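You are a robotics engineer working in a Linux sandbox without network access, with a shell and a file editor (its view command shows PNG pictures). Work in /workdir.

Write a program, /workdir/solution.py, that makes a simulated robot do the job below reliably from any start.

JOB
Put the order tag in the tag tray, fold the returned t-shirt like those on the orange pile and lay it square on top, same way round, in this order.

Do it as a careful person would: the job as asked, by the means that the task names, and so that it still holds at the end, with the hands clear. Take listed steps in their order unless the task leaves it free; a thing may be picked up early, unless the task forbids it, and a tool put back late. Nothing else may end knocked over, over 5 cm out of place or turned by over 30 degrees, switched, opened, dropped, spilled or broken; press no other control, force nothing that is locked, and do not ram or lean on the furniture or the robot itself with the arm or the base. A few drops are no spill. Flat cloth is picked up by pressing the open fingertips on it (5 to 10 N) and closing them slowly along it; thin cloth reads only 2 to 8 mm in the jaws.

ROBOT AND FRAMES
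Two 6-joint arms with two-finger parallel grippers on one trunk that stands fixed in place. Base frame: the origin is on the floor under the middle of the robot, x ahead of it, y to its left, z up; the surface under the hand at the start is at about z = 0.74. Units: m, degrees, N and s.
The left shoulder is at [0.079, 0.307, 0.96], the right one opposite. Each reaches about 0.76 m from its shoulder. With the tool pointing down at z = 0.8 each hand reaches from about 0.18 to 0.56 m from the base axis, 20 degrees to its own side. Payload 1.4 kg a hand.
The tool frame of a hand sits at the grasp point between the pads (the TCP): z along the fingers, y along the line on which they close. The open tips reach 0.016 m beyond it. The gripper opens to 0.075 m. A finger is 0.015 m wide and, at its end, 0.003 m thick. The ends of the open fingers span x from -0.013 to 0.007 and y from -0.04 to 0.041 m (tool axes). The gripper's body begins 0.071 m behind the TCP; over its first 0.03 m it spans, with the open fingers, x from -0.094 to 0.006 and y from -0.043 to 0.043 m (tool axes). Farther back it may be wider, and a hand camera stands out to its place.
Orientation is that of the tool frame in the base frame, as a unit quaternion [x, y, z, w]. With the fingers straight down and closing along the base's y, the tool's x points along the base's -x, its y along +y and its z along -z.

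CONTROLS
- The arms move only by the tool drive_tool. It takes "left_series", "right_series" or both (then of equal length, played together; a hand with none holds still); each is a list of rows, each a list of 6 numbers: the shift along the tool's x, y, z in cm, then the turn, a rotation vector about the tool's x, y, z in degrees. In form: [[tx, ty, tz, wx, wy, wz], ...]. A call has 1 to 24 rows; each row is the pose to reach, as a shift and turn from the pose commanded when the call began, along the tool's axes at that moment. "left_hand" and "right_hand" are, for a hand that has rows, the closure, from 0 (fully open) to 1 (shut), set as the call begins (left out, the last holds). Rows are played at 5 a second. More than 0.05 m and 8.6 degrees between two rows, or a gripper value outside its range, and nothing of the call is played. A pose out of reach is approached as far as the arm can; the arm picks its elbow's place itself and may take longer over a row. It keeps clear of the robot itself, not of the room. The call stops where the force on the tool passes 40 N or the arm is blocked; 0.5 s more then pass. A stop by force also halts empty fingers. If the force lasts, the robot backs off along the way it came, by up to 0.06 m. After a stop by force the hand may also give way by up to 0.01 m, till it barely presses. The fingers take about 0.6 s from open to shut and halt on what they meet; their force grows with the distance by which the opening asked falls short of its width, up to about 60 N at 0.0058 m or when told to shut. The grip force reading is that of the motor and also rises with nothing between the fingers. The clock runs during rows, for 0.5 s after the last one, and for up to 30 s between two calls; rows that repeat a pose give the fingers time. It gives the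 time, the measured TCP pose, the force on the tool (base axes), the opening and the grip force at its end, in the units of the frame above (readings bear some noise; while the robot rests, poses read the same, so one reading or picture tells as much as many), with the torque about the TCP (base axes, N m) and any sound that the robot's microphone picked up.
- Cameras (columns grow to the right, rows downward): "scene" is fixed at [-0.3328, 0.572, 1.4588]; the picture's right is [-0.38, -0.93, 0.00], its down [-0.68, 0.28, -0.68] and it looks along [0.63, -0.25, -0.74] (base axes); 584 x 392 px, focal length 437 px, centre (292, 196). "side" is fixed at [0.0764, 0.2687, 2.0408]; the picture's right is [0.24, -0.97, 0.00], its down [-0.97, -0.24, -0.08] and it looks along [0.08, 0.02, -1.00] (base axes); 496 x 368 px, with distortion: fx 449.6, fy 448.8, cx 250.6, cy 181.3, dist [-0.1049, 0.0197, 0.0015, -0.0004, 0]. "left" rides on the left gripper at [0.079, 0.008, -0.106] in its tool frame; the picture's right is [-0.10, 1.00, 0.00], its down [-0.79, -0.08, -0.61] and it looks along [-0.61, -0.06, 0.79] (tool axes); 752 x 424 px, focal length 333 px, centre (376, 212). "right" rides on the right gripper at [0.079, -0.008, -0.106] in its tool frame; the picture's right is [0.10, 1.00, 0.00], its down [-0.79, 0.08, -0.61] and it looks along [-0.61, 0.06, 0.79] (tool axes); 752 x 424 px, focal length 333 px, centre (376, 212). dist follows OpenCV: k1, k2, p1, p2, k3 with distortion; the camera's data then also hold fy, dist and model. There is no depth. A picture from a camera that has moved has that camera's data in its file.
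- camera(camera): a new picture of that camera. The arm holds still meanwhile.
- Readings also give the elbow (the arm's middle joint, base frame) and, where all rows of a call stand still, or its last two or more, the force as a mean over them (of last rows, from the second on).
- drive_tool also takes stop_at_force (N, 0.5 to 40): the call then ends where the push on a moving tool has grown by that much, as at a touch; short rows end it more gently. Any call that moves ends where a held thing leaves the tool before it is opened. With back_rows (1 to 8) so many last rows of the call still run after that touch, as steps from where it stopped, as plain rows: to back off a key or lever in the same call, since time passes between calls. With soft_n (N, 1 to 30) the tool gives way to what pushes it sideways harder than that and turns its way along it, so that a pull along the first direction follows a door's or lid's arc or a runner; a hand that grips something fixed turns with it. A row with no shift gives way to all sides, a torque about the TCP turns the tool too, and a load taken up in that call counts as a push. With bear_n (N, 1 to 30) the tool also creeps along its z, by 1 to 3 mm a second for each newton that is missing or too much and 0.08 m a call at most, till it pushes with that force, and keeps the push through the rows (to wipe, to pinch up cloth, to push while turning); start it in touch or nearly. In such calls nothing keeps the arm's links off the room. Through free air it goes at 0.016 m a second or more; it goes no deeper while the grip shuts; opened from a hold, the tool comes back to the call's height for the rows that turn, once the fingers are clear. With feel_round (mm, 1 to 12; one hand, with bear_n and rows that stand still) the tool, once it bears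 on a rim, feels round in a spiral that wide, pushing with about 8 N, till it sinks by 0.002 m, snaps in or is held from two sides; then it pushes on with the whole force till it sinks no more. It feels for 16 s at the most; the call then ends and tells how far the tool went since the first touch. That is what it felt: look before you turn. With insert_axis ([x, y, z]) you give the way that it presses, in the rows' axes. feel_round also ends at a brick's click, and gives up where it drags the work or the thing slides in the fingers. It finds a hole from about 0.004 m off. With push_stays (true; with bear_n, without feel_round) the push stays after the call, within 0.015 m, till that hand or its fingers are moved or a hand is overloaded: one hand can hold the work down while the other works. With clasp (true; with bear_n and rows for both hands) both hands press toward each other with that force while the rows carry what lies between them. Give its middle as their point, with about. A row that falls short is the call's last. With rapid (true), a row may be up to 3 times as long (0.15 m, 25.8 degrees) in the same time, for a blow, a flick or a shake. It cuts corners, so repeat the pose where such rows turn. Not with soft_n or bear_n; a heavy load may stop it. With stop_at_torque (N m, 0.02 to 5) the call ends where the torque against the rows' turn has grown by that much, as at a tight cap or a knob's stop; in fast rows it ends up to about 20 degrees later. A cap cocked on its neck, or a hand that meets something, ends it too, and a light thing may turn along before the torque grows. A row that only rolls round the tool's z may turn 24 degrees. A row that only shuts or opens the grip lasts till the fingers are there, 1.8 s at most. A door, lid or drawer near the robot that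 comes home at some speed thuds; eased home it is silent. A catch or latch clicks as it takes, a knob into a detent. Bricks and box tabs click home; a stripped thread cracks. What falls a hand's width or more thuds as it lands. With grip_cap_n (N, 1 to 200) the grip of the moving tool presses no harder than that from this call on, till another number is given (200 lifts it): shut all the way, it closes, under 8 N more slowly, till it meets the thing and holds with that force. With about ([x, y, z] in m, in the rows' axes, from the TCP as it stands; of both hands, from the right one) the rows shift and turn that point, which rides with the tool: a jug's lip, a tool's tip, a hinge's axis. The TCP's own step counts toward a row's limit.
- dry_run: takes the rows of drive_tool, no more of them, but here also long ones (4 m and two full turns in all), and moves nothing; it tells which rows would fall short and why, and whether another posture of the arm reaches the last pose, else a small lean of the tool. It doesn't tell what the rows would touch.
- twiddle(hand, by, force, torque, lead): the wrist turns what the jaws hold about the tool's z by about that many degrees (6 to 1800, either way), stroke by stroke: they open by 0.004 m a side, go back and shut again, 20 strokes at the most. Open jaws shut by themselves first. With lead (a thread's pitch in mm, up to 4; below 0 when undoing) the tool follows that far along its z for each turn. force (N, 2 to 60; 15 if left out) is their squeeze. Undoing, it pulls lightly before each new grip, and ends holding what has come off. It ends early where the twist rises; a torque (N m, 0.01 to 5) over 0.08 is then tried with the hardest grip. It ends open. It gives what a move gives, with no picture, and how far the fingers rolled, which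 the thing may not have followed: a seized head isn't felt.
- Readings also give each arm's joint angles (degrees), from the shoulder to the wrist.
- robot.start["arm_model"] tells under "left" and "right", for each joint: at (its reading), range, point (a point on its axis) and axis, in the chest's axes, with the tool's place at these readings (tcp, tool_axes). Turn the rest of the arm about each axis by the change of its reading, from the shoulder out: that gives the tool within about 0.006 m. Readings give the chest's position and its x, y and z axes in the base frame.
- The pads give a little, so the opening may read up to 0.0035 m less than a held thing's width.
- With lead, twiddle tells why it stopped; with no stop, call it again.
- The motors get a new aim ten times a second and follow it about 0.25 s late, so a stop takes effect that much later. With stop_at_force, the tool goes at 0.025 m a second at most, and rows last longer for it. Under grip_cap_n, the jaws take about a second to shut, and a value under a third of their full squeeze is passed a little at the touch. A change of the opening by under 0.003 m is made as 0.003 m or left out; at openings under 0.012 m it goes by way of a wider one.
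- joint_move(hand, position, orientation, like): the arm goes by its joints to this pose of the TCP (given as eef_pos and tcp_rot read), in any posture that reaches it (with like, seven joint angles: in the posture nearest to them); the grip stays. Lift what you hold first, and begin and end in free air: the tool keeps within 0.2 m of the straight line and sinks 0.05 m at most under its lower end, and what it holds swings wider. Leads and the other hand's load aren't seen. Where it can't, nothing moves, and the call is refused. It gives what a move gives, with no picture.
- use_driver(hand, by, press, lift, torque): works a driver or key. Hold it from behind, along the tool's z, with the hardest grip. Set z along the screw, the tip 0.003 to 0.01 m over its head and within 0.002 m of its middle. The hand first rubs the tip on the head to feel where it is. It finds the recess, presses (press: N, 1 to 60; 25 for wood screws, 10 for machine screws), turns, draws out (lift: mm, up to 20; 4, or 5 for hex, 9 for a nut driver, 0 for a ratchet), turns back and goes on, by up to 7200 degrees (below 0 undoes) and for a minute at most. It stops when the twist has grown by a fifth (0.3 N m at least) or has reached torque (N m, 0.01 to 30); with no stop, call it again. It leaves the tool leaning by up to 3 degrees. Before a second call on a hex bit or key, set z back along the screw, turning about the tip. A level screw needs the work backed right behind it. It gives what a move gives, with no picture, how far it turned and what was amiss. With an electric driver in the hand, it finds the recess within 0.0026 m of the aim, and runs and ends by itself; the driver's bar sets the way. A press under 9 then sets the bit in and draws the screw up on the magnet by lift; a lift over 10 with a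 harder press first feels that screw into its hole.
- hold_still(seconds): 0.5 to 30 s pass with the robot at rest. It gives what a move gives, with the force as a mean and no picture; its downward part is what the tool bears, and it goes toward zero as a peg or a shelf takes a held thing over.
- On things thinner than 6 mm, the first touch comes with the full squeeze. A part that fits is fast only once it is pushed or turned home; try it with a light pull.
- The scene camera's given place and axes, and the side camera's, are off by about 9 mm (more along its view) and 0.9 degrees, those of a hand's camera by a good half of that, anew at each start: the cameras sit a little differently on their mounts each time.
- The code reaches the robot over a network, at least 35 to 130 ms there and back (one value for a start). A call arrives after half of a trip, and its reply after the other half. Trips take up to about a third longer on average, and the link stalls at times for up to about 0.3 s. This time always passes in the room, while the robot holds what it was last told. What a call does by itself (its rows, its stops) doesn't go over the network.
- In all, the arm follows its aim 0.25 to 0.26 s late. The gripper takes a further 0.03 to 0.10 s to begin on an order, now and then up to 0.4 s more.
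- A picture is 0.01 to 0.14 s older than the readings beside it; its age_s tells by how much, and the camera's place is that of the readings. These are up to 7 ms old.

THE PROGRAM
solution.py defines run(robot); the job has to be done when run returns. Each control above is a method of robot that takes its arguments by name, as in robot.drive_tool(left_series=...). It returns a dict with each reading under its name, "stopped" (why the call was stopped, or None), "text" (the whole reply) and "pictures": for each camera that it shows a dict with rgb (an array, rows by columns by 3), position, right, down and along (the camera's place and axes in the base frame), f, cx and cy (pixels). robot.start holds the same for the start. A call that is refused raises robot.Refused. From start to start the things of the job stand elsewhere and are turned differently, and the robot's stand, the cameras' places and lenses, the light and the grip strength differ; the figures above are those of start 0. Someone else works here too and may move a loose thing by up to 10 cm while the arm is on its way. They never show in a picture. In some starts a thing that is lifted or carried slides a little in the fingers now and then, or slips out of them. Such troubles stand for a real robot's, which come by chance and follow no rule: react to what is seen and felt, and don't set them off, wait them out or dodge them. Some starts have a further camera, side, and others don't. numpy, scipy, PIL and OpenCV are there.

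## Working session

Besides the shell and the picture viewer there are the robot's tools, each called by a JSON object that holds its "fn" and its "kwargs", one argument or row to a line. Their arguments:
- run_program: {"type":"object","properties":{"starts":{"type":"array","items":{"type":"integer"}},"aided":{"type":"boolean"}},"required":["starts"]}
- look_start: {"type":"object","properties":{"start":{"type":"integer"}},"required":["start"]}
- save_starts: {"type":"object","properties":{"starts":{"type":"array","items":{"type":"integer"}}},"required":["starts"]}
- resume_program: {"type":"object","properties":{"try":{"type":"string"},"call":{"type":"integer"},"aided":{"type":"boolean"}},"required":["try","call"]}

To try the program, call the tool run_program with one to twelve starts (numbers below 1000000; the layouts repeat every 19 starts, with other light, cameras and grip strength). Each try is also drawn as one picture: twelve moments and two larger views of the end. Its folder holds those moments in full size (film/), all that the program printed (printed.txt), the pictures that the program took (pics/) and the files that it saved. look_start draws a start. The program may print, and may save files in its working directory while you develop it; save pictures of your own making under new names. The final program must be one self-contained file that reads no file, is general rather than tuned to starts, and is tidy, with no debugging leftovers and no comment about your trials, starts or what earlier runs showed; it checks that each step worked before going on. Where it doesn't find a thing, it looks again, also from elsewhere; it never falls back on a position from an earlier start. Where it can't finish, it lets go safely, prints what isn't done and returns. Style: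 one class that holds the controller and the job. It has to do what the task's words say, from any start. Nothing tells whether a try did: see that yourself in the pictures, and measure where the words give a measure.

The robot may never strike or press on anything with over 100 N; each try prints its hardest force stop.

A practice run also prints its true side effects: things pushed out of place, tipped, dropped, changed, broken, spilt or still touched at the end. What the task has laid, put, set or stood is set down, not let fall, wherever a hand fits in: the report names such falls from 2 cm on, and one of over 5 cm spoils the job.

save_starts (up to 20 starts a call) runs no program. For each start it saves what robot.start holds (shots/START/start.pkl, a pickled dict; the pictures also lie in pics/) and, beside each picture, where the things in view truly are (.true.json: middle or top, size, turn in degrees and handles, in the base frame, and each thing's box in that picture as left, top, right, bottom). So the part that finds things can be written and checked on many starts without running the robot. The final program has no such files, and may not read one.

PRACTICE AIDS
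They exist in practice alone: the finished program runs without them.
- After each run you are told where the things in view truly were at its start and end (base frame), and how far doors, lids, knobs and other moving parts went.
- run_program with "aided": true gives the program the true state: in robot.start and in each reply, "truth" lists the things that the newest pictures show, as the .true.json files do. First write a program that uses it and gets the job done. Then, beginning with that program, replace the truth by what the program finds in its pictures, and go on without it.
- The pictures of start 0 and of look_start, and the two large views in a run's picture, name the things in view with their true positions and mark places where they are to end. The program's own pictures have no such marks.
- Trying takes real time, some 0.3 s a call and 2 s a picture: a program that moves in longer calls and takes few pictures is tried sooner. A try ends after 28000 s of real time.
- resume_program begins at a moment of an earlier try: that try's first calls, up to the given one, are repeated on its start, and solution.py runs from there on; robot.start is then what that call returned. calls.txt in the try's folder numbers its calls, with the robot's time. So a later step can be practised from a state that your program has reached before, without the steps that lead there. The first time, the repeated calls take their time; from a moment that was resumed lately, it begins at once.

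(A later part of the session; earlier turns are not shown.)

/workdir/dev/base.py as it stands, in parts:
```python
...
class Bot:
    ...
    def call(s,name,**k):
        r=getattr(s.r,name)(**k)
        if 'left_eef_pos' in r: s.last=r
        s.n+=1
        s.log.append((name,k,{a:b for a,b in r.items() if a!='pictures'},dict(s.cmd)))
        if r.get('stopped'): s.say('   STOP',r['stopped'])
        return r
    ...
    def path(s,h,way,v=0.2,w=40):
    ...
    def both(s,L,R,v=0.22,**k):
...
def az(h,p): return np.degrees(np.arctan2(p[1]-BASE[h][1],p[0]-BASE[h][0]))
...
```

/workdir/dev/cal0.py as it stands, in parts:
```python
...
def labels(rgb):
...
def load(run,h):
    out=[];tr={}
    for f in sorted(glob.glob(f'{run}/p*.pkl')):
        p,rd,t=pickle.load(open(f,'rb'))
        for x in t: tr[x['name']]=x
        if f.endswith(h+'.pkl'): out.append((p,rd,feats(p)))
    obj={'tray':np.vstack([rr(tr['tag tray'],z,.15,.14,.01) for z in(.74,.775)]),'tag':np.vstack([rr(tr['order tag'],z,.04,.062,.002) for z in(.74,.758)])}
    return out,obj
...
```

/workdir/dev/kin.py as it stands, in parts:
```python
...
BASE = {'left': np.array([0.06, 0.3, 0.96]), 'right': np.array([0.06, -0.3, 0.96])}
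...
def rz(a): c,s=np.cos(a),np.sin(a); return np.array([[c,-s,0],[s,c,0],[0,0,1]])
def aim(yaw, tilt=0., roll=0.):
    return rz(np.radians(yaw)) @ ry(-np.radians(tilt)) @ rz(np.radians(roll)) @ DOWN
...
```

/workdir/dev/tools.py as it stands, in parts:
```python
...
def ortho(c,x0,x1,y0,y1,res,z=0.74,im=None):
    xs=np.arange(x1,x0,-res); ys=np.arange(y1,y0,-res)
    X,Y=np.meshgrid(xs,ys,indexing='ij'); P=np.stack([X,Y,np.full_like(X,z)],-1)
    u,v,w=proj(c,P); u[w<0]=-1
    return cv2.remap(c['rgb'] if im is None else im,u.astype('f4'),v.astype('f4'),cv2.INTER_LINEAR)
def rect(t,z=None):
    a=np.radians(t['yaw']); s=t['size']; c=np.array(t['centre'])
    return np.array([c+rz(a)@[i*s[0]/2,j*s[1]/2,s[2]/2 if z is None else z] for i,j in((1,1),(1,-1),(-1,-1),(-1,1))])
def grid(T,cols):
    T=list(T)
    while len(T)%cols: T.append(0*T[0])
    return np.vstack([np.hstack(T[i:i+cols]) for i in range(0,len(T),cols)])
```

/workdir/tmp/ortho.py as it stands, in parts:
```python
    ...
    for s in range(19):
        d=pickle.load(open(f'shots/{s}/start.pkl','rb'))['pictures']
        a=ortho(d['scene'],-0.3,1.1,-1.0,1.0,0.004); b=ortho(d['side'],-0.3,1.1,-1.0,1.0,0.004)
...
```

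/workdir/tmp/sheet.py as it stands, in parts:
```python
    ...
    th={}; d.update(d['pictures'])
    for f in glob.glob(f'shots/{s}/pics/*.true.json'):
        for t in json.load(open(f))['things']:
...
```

View /workdir/tmp/m.png

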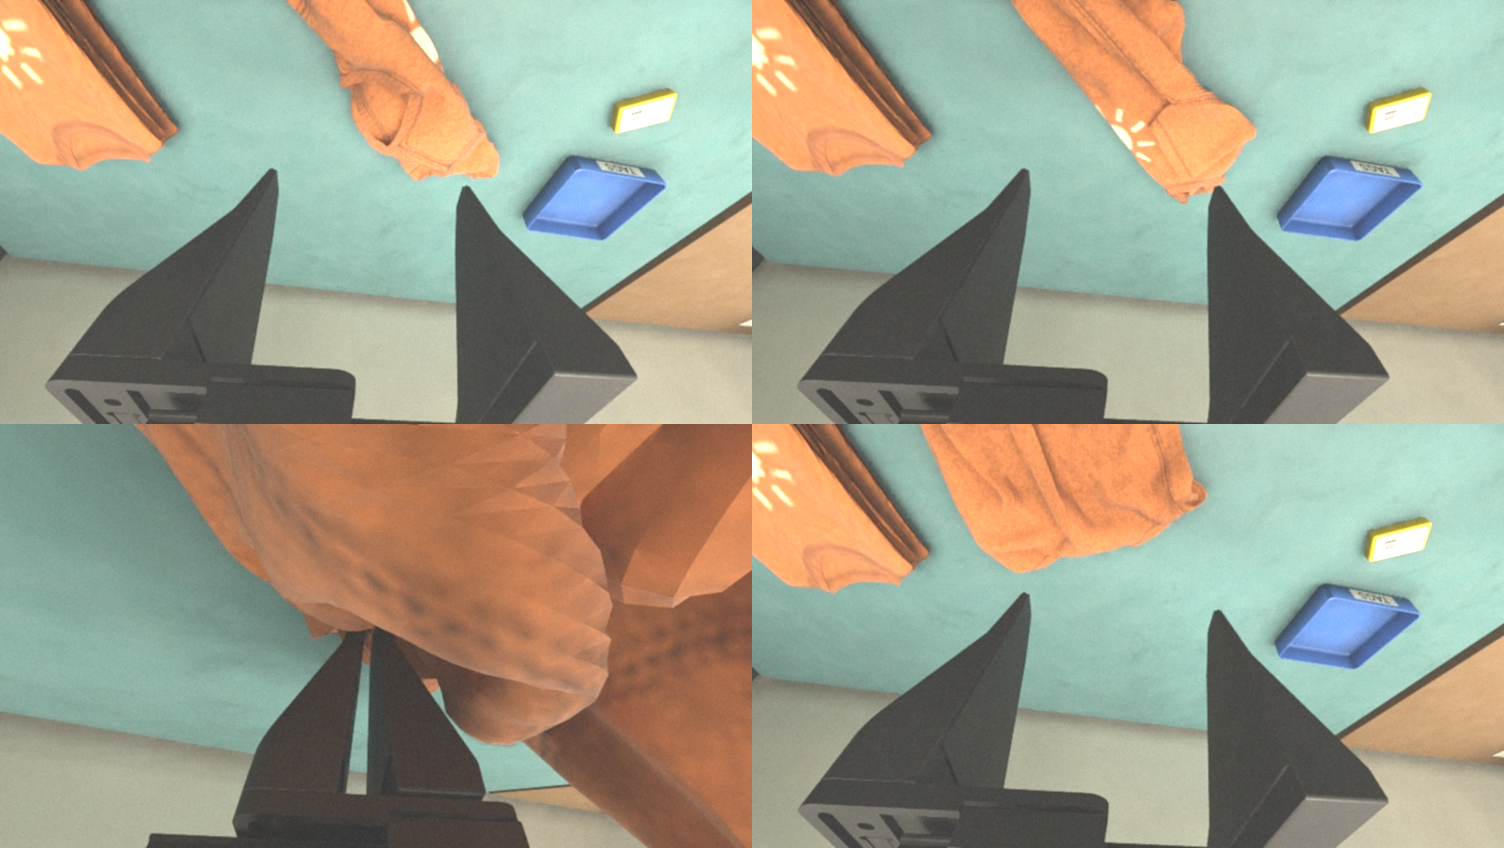

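View /workdir/tmp/t.png

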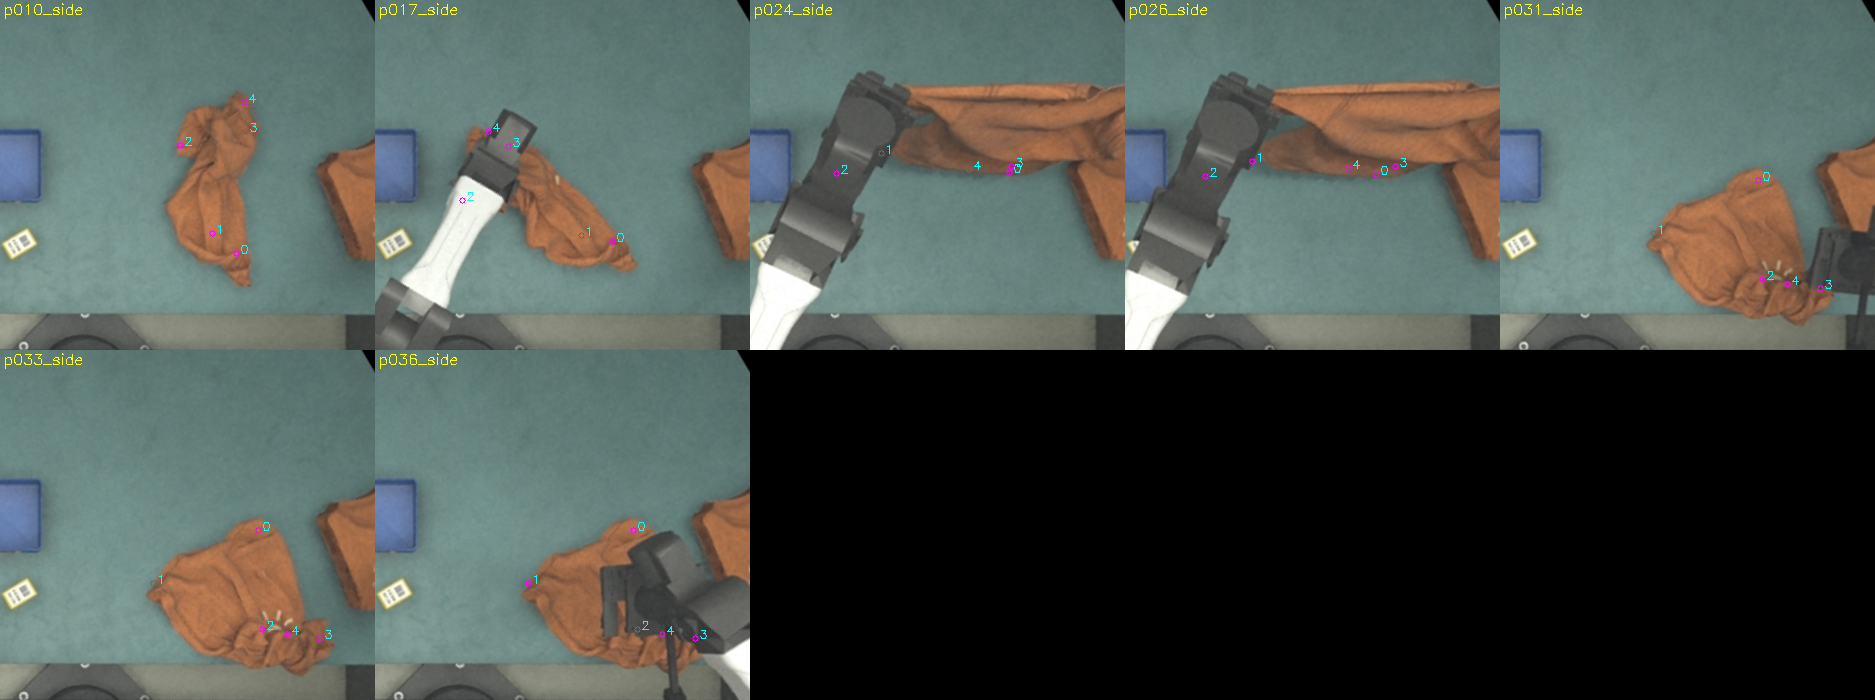

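```bash
cd /workdir; cat > dev/lay.py <<'E'
from cal0 import *
res=0.005; box=(-0.5,1.2,-1.2,1.0)
out={}
T=[]
for s in range(19):
    st=pickle.load(open(f'shots/{s}/start.pkl','rb'))
    tr={}
    for f in glob.glob(f'shots/{s}/pics/*.true.json'):
        for t in json.load(open(f))['things']:
            if t['name'] not in tr or t.get('centre',[0,0,0])[2]>tr[t['name']].get('centre',[0,0,0])[2]: tr[t['name']]=t
    M=0
    for n,c in st['pictures'].items():
        L=labels(c['rgb']); m=cv2.morphologyEx((L==1).astype('u1'),cv2.MORPH_OPEN,np.ones((5,5)))
        M=M+ortho(c,*box,res,im=m)
    M=cv2.morphologyEx((M>0).astype('u1'),cv2.MORPH_OPEN,np.ones((5,5)))
    n,cc,stt,_=cv2.connectedComponentsWithStats(M); M=(cc==1+stt[1:,4].argmax())
    i,j=np.nonzero(M); P=np.c_[box[1]-i*res,box[3]-j*res].astype('f4')
    best=min(np.arange(-60,60,0.5),key=lambda a:np.ptp(P@rz(np.radians(a))[:2,0]))
    Q=P@rz(np.radians(best))[:2,:2]; lo,hi=np.percentile(Q,[0.1,99.9],axis=0)
    out[s]=dict(yaw=best,lo=lo,hi=hi,tr=tr)
    pl=tr.get('folded orange t-shirt')
    print(s,best,np.round(lo,2),np.round(hi,2),'tray',tr['tag tray']['centre'][:2],'pile',pl and (pl['centre'][:2],pl['yaw']+90),'shirt',tr['returned t-shirt']['centre'][:2],'tag',tr['order tag']['centre'][:2])
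    im=np.zeros(M.shape+(3,),'u1'); im[M]=(110,110,60)
    px=lambda p:(int((box[3]-p[1])/res),int((box[1]-p[0])/res))
    for k,col in(('tag tray',(255,0,0)),('folded orange t-shirt',(0,120,255)),('order tag',(0,255,255))):
        if k in tr: cv2.fillPoly(im,[np.array([px(p) for p in rect(tr[k])])],col)
    cv2.circle(im,px(tr['returned t-shirt']['centre']),18,(0,120,255),1)
    for h in BASE:
        cv2.circle(im,px(BASE[h]),int(.645/res),(255,255,255),1); cv2.circle(im,px(BASE[h]),int(.17/res),(255,255,255),1)
    cv2.putText(im,str(s),(5,20),0,.7,(0,255,255),2); T.append(im[:300,30:410])
cv2.imwrite('tmp/m.png',grid(T,5)); pickle.dump(out,open('tmp/layouts.pkl','wb'))
E
python dev/lay.py
```

```text
0 46.0 [ 0.22 -0.81] [0.94 0.54] tray [0.163, 0.573] pile ([0.654, 0.029], 21.0) shirt [0.397, 0.339] tag [0.007, 0.515]
1 -45.0 [ 0.26 -0.7 ] [0.99 0.61] tray [0.6, -0.139] pile ([0.177, -0.623], -12.0) shirt [0.317, -0.415] tag [0.455, -0.061]
2 0.0 [ 0.17 -0.63] [0.9  0.57] tray [0.426, 0.266] pile None shirt [0.374, -0.103] tag [0.246, 0.316]
3 -3.0 [ 0.27 -0.85] [1.04 0.54] tray [0.57, 0.19] pile None shirt [0.52, -0.23] tag [0.508, 0.039]
4 0.5 [ 0.22 -0.83] [0.93 0.58] tray [0.52, 0.24] pile None shirt [0.519, -0.112] tag [0.39, 0.147]
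5 1.5 [ 0.22 -0.94] [1.04 0.44] tray [0.406, 0.225] pile ([0.497, -0.552], -16.0) shirt [0.447, -0.23] tag [0.308, -0.063]
6 -42.0 [ 0.3  -0.81] [1.04 0.52] tray [0.611, -0.144] pile None shirt [0.305, -0.424] tag [0.358, -0.201]
7 45.0 [ 0.24 -0.8 ] [1.   0.58] tray [0.163, 0.573] pile ([0.661, 0.065], 77.0) shirt [0.438, 0.234] tag [0.062, 0.477]
8 1.0 [ 0.22 -0.65] [0.93 0.6 ] tray [0.456, 0.311] pile ([0.457, -0.297], -30.0) shirt [0.469, 0.04] tag [0.288, 0.207]
9 0.0 [ 0.26 -0.8 ] [0.99 0.51] tray [0.57, 0.24] pile None shirt [0.564, -0.151] tag [0.377, 0.306]
10 -2.5 [ 0.23 -0.7 ] [0.99 0.68] tray [0.52, 0.34] pile ([0.549, -0.314], 27.0) shirt [0.501, 0.033] tag [0.348, 0.186]
11 -5.0 [ 0.2  -0.85] [1.03 0.62] tray [0.52, 0.14] pile None shirt [0.444, -0.234] tag [0.348, -0.02]
12 0.0 [ 0.21 -0.89] [0.98 0.5 ] tray [0.52, 0.24] pile None shirt [0.477, -0.071] tag [0.342, 0.293]
13 -1.0 [ 0.21 -0.7 ] [0.95 0.53] tray [0.52, 0.24] pile None shirt [0.403, -0.171] tag [0.33, 0.279]
14 2.0 [ 0.21 -0.8 ] [0.99 0.49] tray [0.52, 0.24] pile ([0.431, -0.463], 24.0) shirt [0.52, -0.15] tag [0.307, 0.264]
15 -0.5 [ 0.18 -0.73] [0.9  0.49] tray [0.47, 0.19] pile None shirt [0.434, -0.149] tag [0.422, 0.035]
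16 -6.0 [ 0.18 -0.77] [0.98 0.72] tray [0.52, 0.24] pile ([0.461, -0.491], 21.0) shirt [0.528, -0.106] tag [0.368, 0.208]
17 -0.5 [ 0.18 -0.63] [0.87 0.61] tray [0.399, 0.319] pile None shirt [0.462, -0.024] tag [0.266, 0.247]
18 2.0 [ 0.24 -0.89] [0.99 0.47] tray [0.514, 0.204] pile None shirt [0.466, -0.232] tag [0.334, 0.178]
```

View /workdir/tmp/m.png

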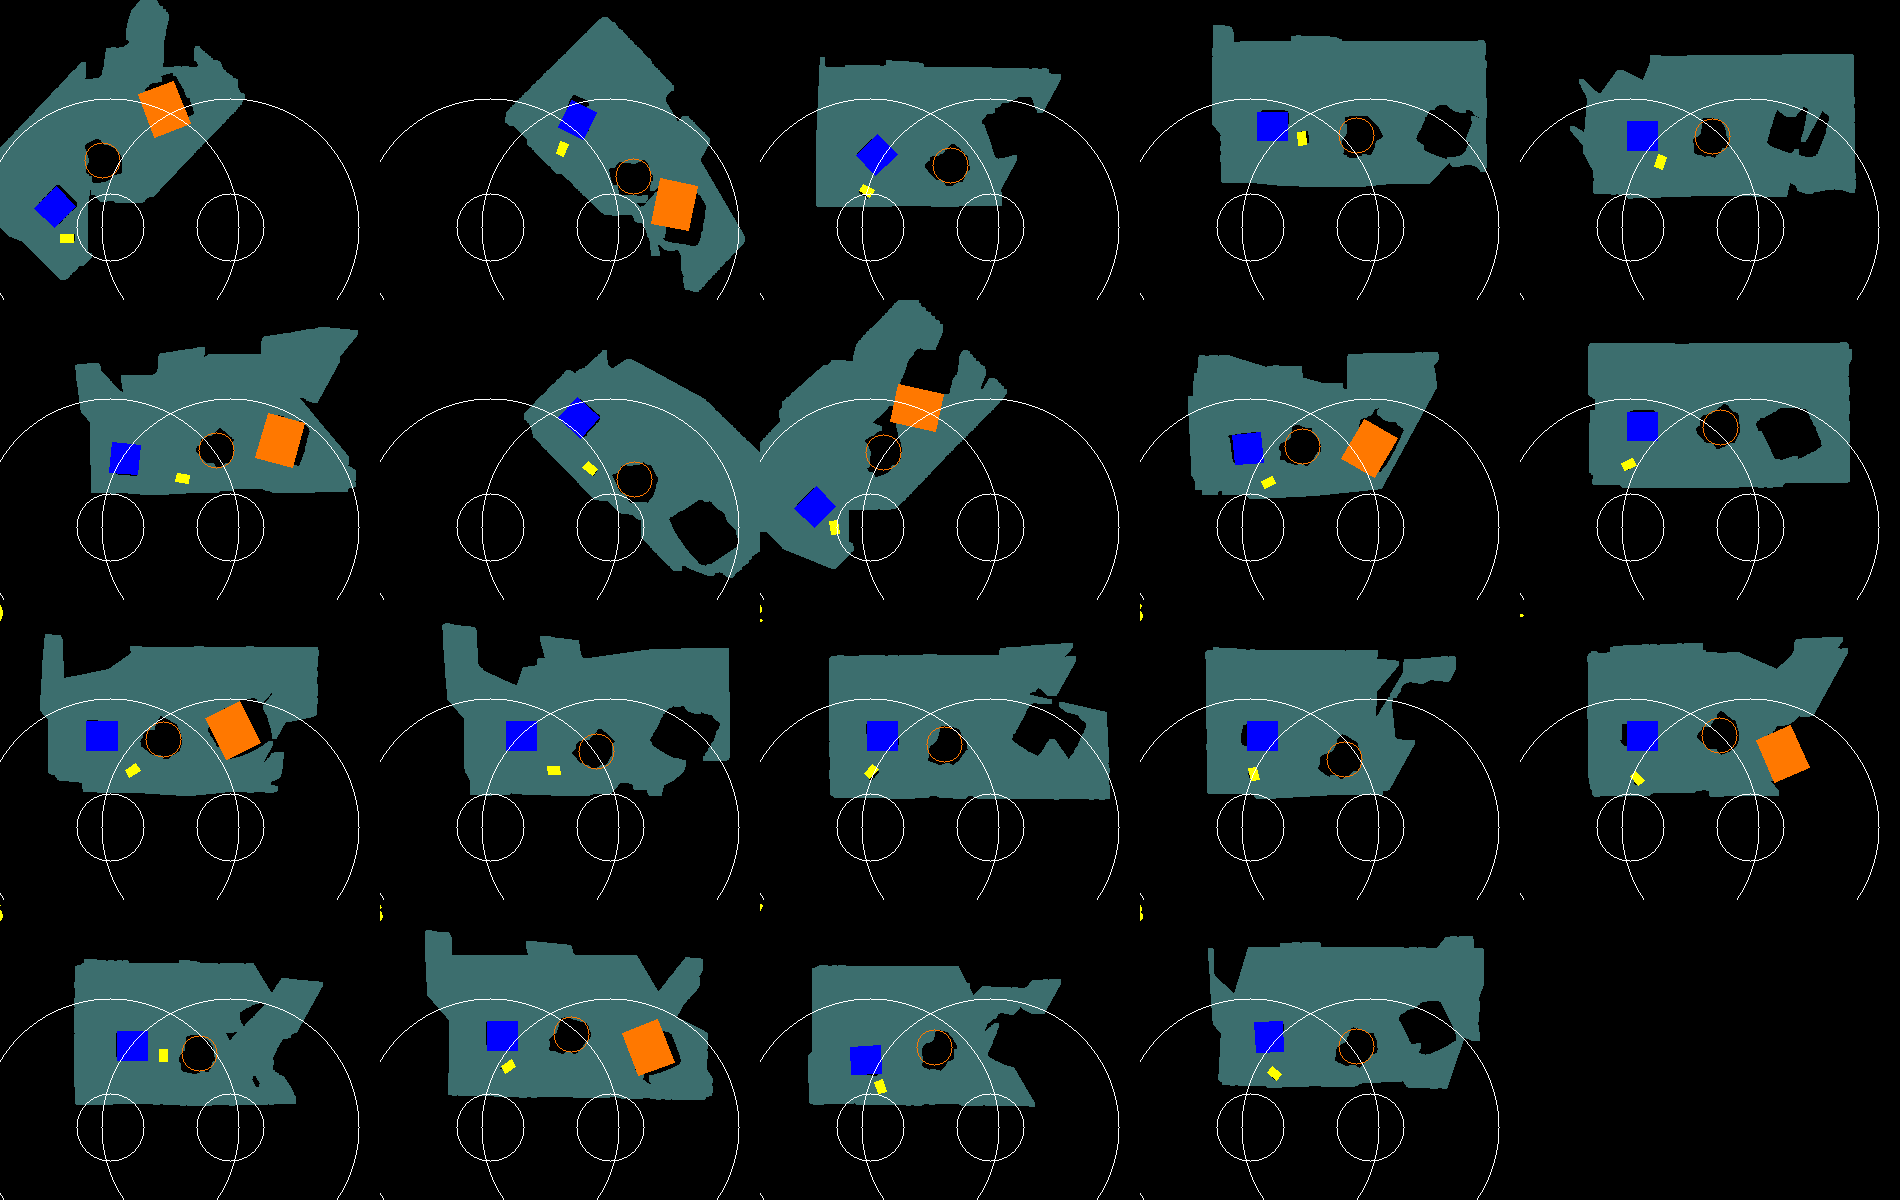

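```bash
cd /workdir; cat > dev/e4.py <<'E'
def rows(b,h,P):
    p,R=b.cmd[h]
    return [[*(R.T@(q-p)*100).tolist(),*Rot.from_matrix(R.T@Q).as_rotvec(degrees=True).tolist()] for q,Q in P]
def main(b):
    b.off={h:np.zeros(6) for h in BASE}
    b.both([([0.35,0.3,1.0],aim(0,0))],[([0.35,-0.3,1.0],aim(0,0))])
    out=[]
    for y in(-0.1,0.05):
      for head,tilt in((0,0),(0,-15),(80,0),(-60,0),(30,15)):
        for z in (0.755,0.85):
          P=[(np.array([0.36,y,z]),aim(head,tilt))]+[(np.array([0.34-0.01*i,y,z]),aim(head,tilt)) for i in range(23)]
          r=b.r.dry_run(right_series=rows(b,'right',P)); out.append((('plate',y,head,tilt,z),{'right':P},r))
    for x,z,tilt in((0.3,0.77,0),(0.45,0.77,15),(0.48,1.0,25),(0.48,1.24,75)):
      for hl,hr in((0,0),(-25,25),(-90,90),(60,-60)):
        def pose(h,y,head):
            p=np.array([x,y,z]); a=az(h,p); return p,aim(a,tilt,head-a)
        P={'left':[pose('left',0.15-0.006*i,hl) for i in range(24)],'right':[pose('right',-0.15+0.006*i,hr) for i in range(24)]}
        r=b.r.dry_run(**{h+'_series':rows(b,h,P[h]) for h in P}); out.append((('pair',x,z,tilt,hl,hr),P,r))
    pickle.dump(out,open('dry.pkl','wb'))
E
cat dev/kin.py dev/base.py dev/e4.py > solution.py
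```

```text
(no output)
```

{"fn": "run_program", "kwargs": {
  "starts": [16],
  "aided": true
}}

```text
start 16: the program ran to its end; ended at 4 s after 37 calls; force stops 0; side effects: none; picture: runs/011_start16/film.png
truly, at the start (base frame, m): order tag middle [0.368, 0.208, 0.749], turned 31.0 degrees; tray top [0.52, 0.24, 0.744], turned -90.0 degrees; returned t-shirt middle [0.528, -0.106, 0.762], its own corners (two of the hem, then the upper outer ends) [[0.482, -0.136, 0.743], [0.531, -0.099, 0.742], [0.57, -0.162, 0.741], [0.468, 0.001, 0.742]], the middle of its top edge [0.568, -0.064, 0.742], 22% lying open; tag tray middle [0.52, 0.24, 0.757], turned -90.0 degrees; folded orange t-shirt middle [0.461, -0.491, 0.792], turned -69.0 degrees; folded orange t-shirt middle [0.467, -0.498, 0.771], turned -68.0 degrees; folded orange t-shirt middle [0.47, -0.488, 0.75], turned -71.0 degrees
truly, at the end (base frame, m): order tag middle [0.368, 0.208, 0.749], turned 31.0 degrees; tray top [0.52, 0.24, 0.744], turned -90.0 degrees; returned t-shirt middle [0.528, -0.106, 0.762], its own corners (two of the hem, then the upper outer ends) [[0.482, -0.136, 0.743], [0.531, -0.099, 0.742], [0.57, -0.162, 0.741], [0.468, 0.001, 0.742]], the middle of its top edge [0.568, -0.064, 0.742], 22% lying open; folded orange t-shirt middle [0.461, -0.491, 0.792], turned -69.0 degrees; tag tray middle [0.52, 0.24, 0.757], turned -90.0 degrees; folded orange t-shirt middle [0.467, -0.498, 0.771], turned -68.0 degrees; folded orange t-shirt middle [0.47, -0.488, 0.75], turned -71.0 degrees
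```

```bash
cd /workdir; d=$(ls -dt runs/*/ | head -1); cat $d/trace.txt | head; python - <<E
import pickle
o=pickle.load(open('$d/dry.pkl','rb'))
print(o[0][2].keys()); print(o[0][2]['text'][:1200]); print(o[21][2]['text'][:1200])
E
```

```text
dict_keys(['stopped', 'text', 'right hand would fall short', 'truth', 'pictures'])
right hand would fall short: row 20, 21, 22, 23, 24 (row 20: the arm would meet the robot's body; short by 0.011 m and 0.0 degrees; no clear posture reaches the last pose from here)
right hand would fall short: row 10 (row 10: the arm would meet the other arm; short by 0.006 m and 0.0 degrees; another posture of the arm reaches the last pose)
```

```bash
cd /workdir; python - <<'E'
import sys; sys.path.insert(0,'dev')
from tools import *
import re
o=pickle.load(open('runs/011_start16/dry.pkl','rb'))
for k,P,r in o:
    t=r['text']; m=re.findall(r'(\w+) hand would fall short: row ([\d, ]+) \(row (\d+): ([^;]+);',t)
    s=''
    for h,rows,first,why in m:
        i=int(first)-1; s+=f' | {h} rows {rows[:22]} at {np.round(P[h][i][0][:2],3)} {why[-16:]}'
    print(k,s or t[:60])
E
```

```text
('plate', -0.1, 0, 0, 0.755)  | right rows 20, 21, 22, 23, 24 at [ 0.16 -0.1 ] the robot's body
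('plate', -0.1, 0, 0, 0.85)  | right rows 20, 21, 22, 23, 24 at [ 0.16 -0.1 ] the robot's body
('plate', -0.1, 0, -15, 0.755)  | right rows 21, 22, 23, 24 at [ 0.15 -0.1 ] the robot's body
('plate', -0.1, 0, -15, 0.85)  | right rows 19, 20, 21, 22, 23, 24 at [ 0.17 -0.1 ] the robot's body
('plate', -0.1, 80, 0, 0.755)  | right rows 14, 15, 16, 17, 18, 19 at [ 0.22 -0.1 ] the robot's body
('plate', -0.1, 80, 0, 0.85)  | right rows 16, 17, 18, 19, 20, 21 at [ 0.2 -0.1] the robot's body
('plate', -0.1, -60, 0, 0.755)  | right rows 15, 16, 17, 18, 19, 20 at [ 0.21 -0.1 ] the robot's body
('plate', -0.1, -60, 0, 0.85)  | right rows 16, 17, 18, 19, 20, 21 at [ 0.2 -0.1] the robot's body
('plate', -0.1, 30, 15, 0.755)  | right rows 9, 10, 11, 12, 13, 14, at [ 0.27 -0.1 ] the robot's body
('plate', -0.1, 30, 15, 0.85)  | right rows 17, 18, 19, 20, 21, 22 at [ 0.19 -0.1 ] the robot's body
('plate', 0.05, 0, 0, 0.755)  | right rows 20, 21, 22, 23, 24 at [0.16 0.05] the robot's body
('plate', 0.05, 0, 0, 0.85)  | right rows 20, 21, 22, 23, 24 at [0.16 0.05] the robot's body
('plate', 0.05, 0, -15, 0.755)  | right rows 21, 22, 23, 24 at [0.15 0.05] the robot's body
('plate', 0.05, 0, -15, 0.85)  | right rows 1, 2, 19, 20, 21, 22,  at [0.36 0.05] at the shoulder)
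('plate', 0.05, 80, 0, 0.755)  | right rows 14, 15, 16, 17, 18, 19 at [0.22 0.05] the robot's body
('plate', 0.05, 80, 0, 0.85)  | right rows 16, 17, 18, 19, 20, 21 at [0.2  0.05] the robot's body
('plate', 0.05, -60, 0, 0.755)  | right rows 14, 15, 16, 17, 18, 19 at [0.22 0.05] at the shoulder)
('plate', 0.05, -60, 0, 0.85)  | right rows 14, 15, 16, 17, 18, 19 at [0.22 0.05] at the shoulder)
('plate', 0.05, 30, 15, 0.755)  | right rows 9, 10, 11, 12, 13, 14, at [0.27 0.05] the robot's body
('plate', 0.05, 30, 15, 0.85)  | right rows 17, 18, 19, 20, 21, 22 at [0.19 0.05] the robot's body
('pair', 0.3, 0.77, 0, 0, 0)  | left rows 13 at [0.3   0.078] et the other arm
('pair', 0.3, 0.77, 0, -25, 25)  | right rows 10 at [ 0.3   -0.096] et the other arm
('pair', 0.3, 0.77, 0, -90, 90)  | left rows 5 at [0.3   0.126] et the other arm
('pair', 0.3, 0.77, 0, 60, -60)  | left rows 19 at [0.3   0.042] et the other arm
('pair', 0.45, 0.77, 15, 0, 0) every row is in reach
('pair', 0.45, 0.77, 15, -25, 25) every row is in reach
('pair', 0.45, 0.77, 15, -90, 90)  | left rows 10 at [0.45  0.096] et the other arm
('pair', 0.45, 0.77, 15, 60, -60) every row is in reach
('pair', 0.48, 1.0, 25, 0, 0) every row is in reach
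('pair', 0.48, 1.0, 25, -25, 25) every row is in reach
('pair', 0.48, 1.0, 25, -90, 90) every row is in reach
('pair', 0.48, 1.0, 25, 60, -60) every row is in reach
('pair', 0.48, 1.24, 75, 0, 0) every row is in reach
('pair', 0.48, 1.24, 75, -25, 25) every row is in reach
('pair', 0.48, 1.24, 75, -90, 90) every row is in reach
('pair', 0.48, 1.24, 75, 60, -60) every row is in reach
```

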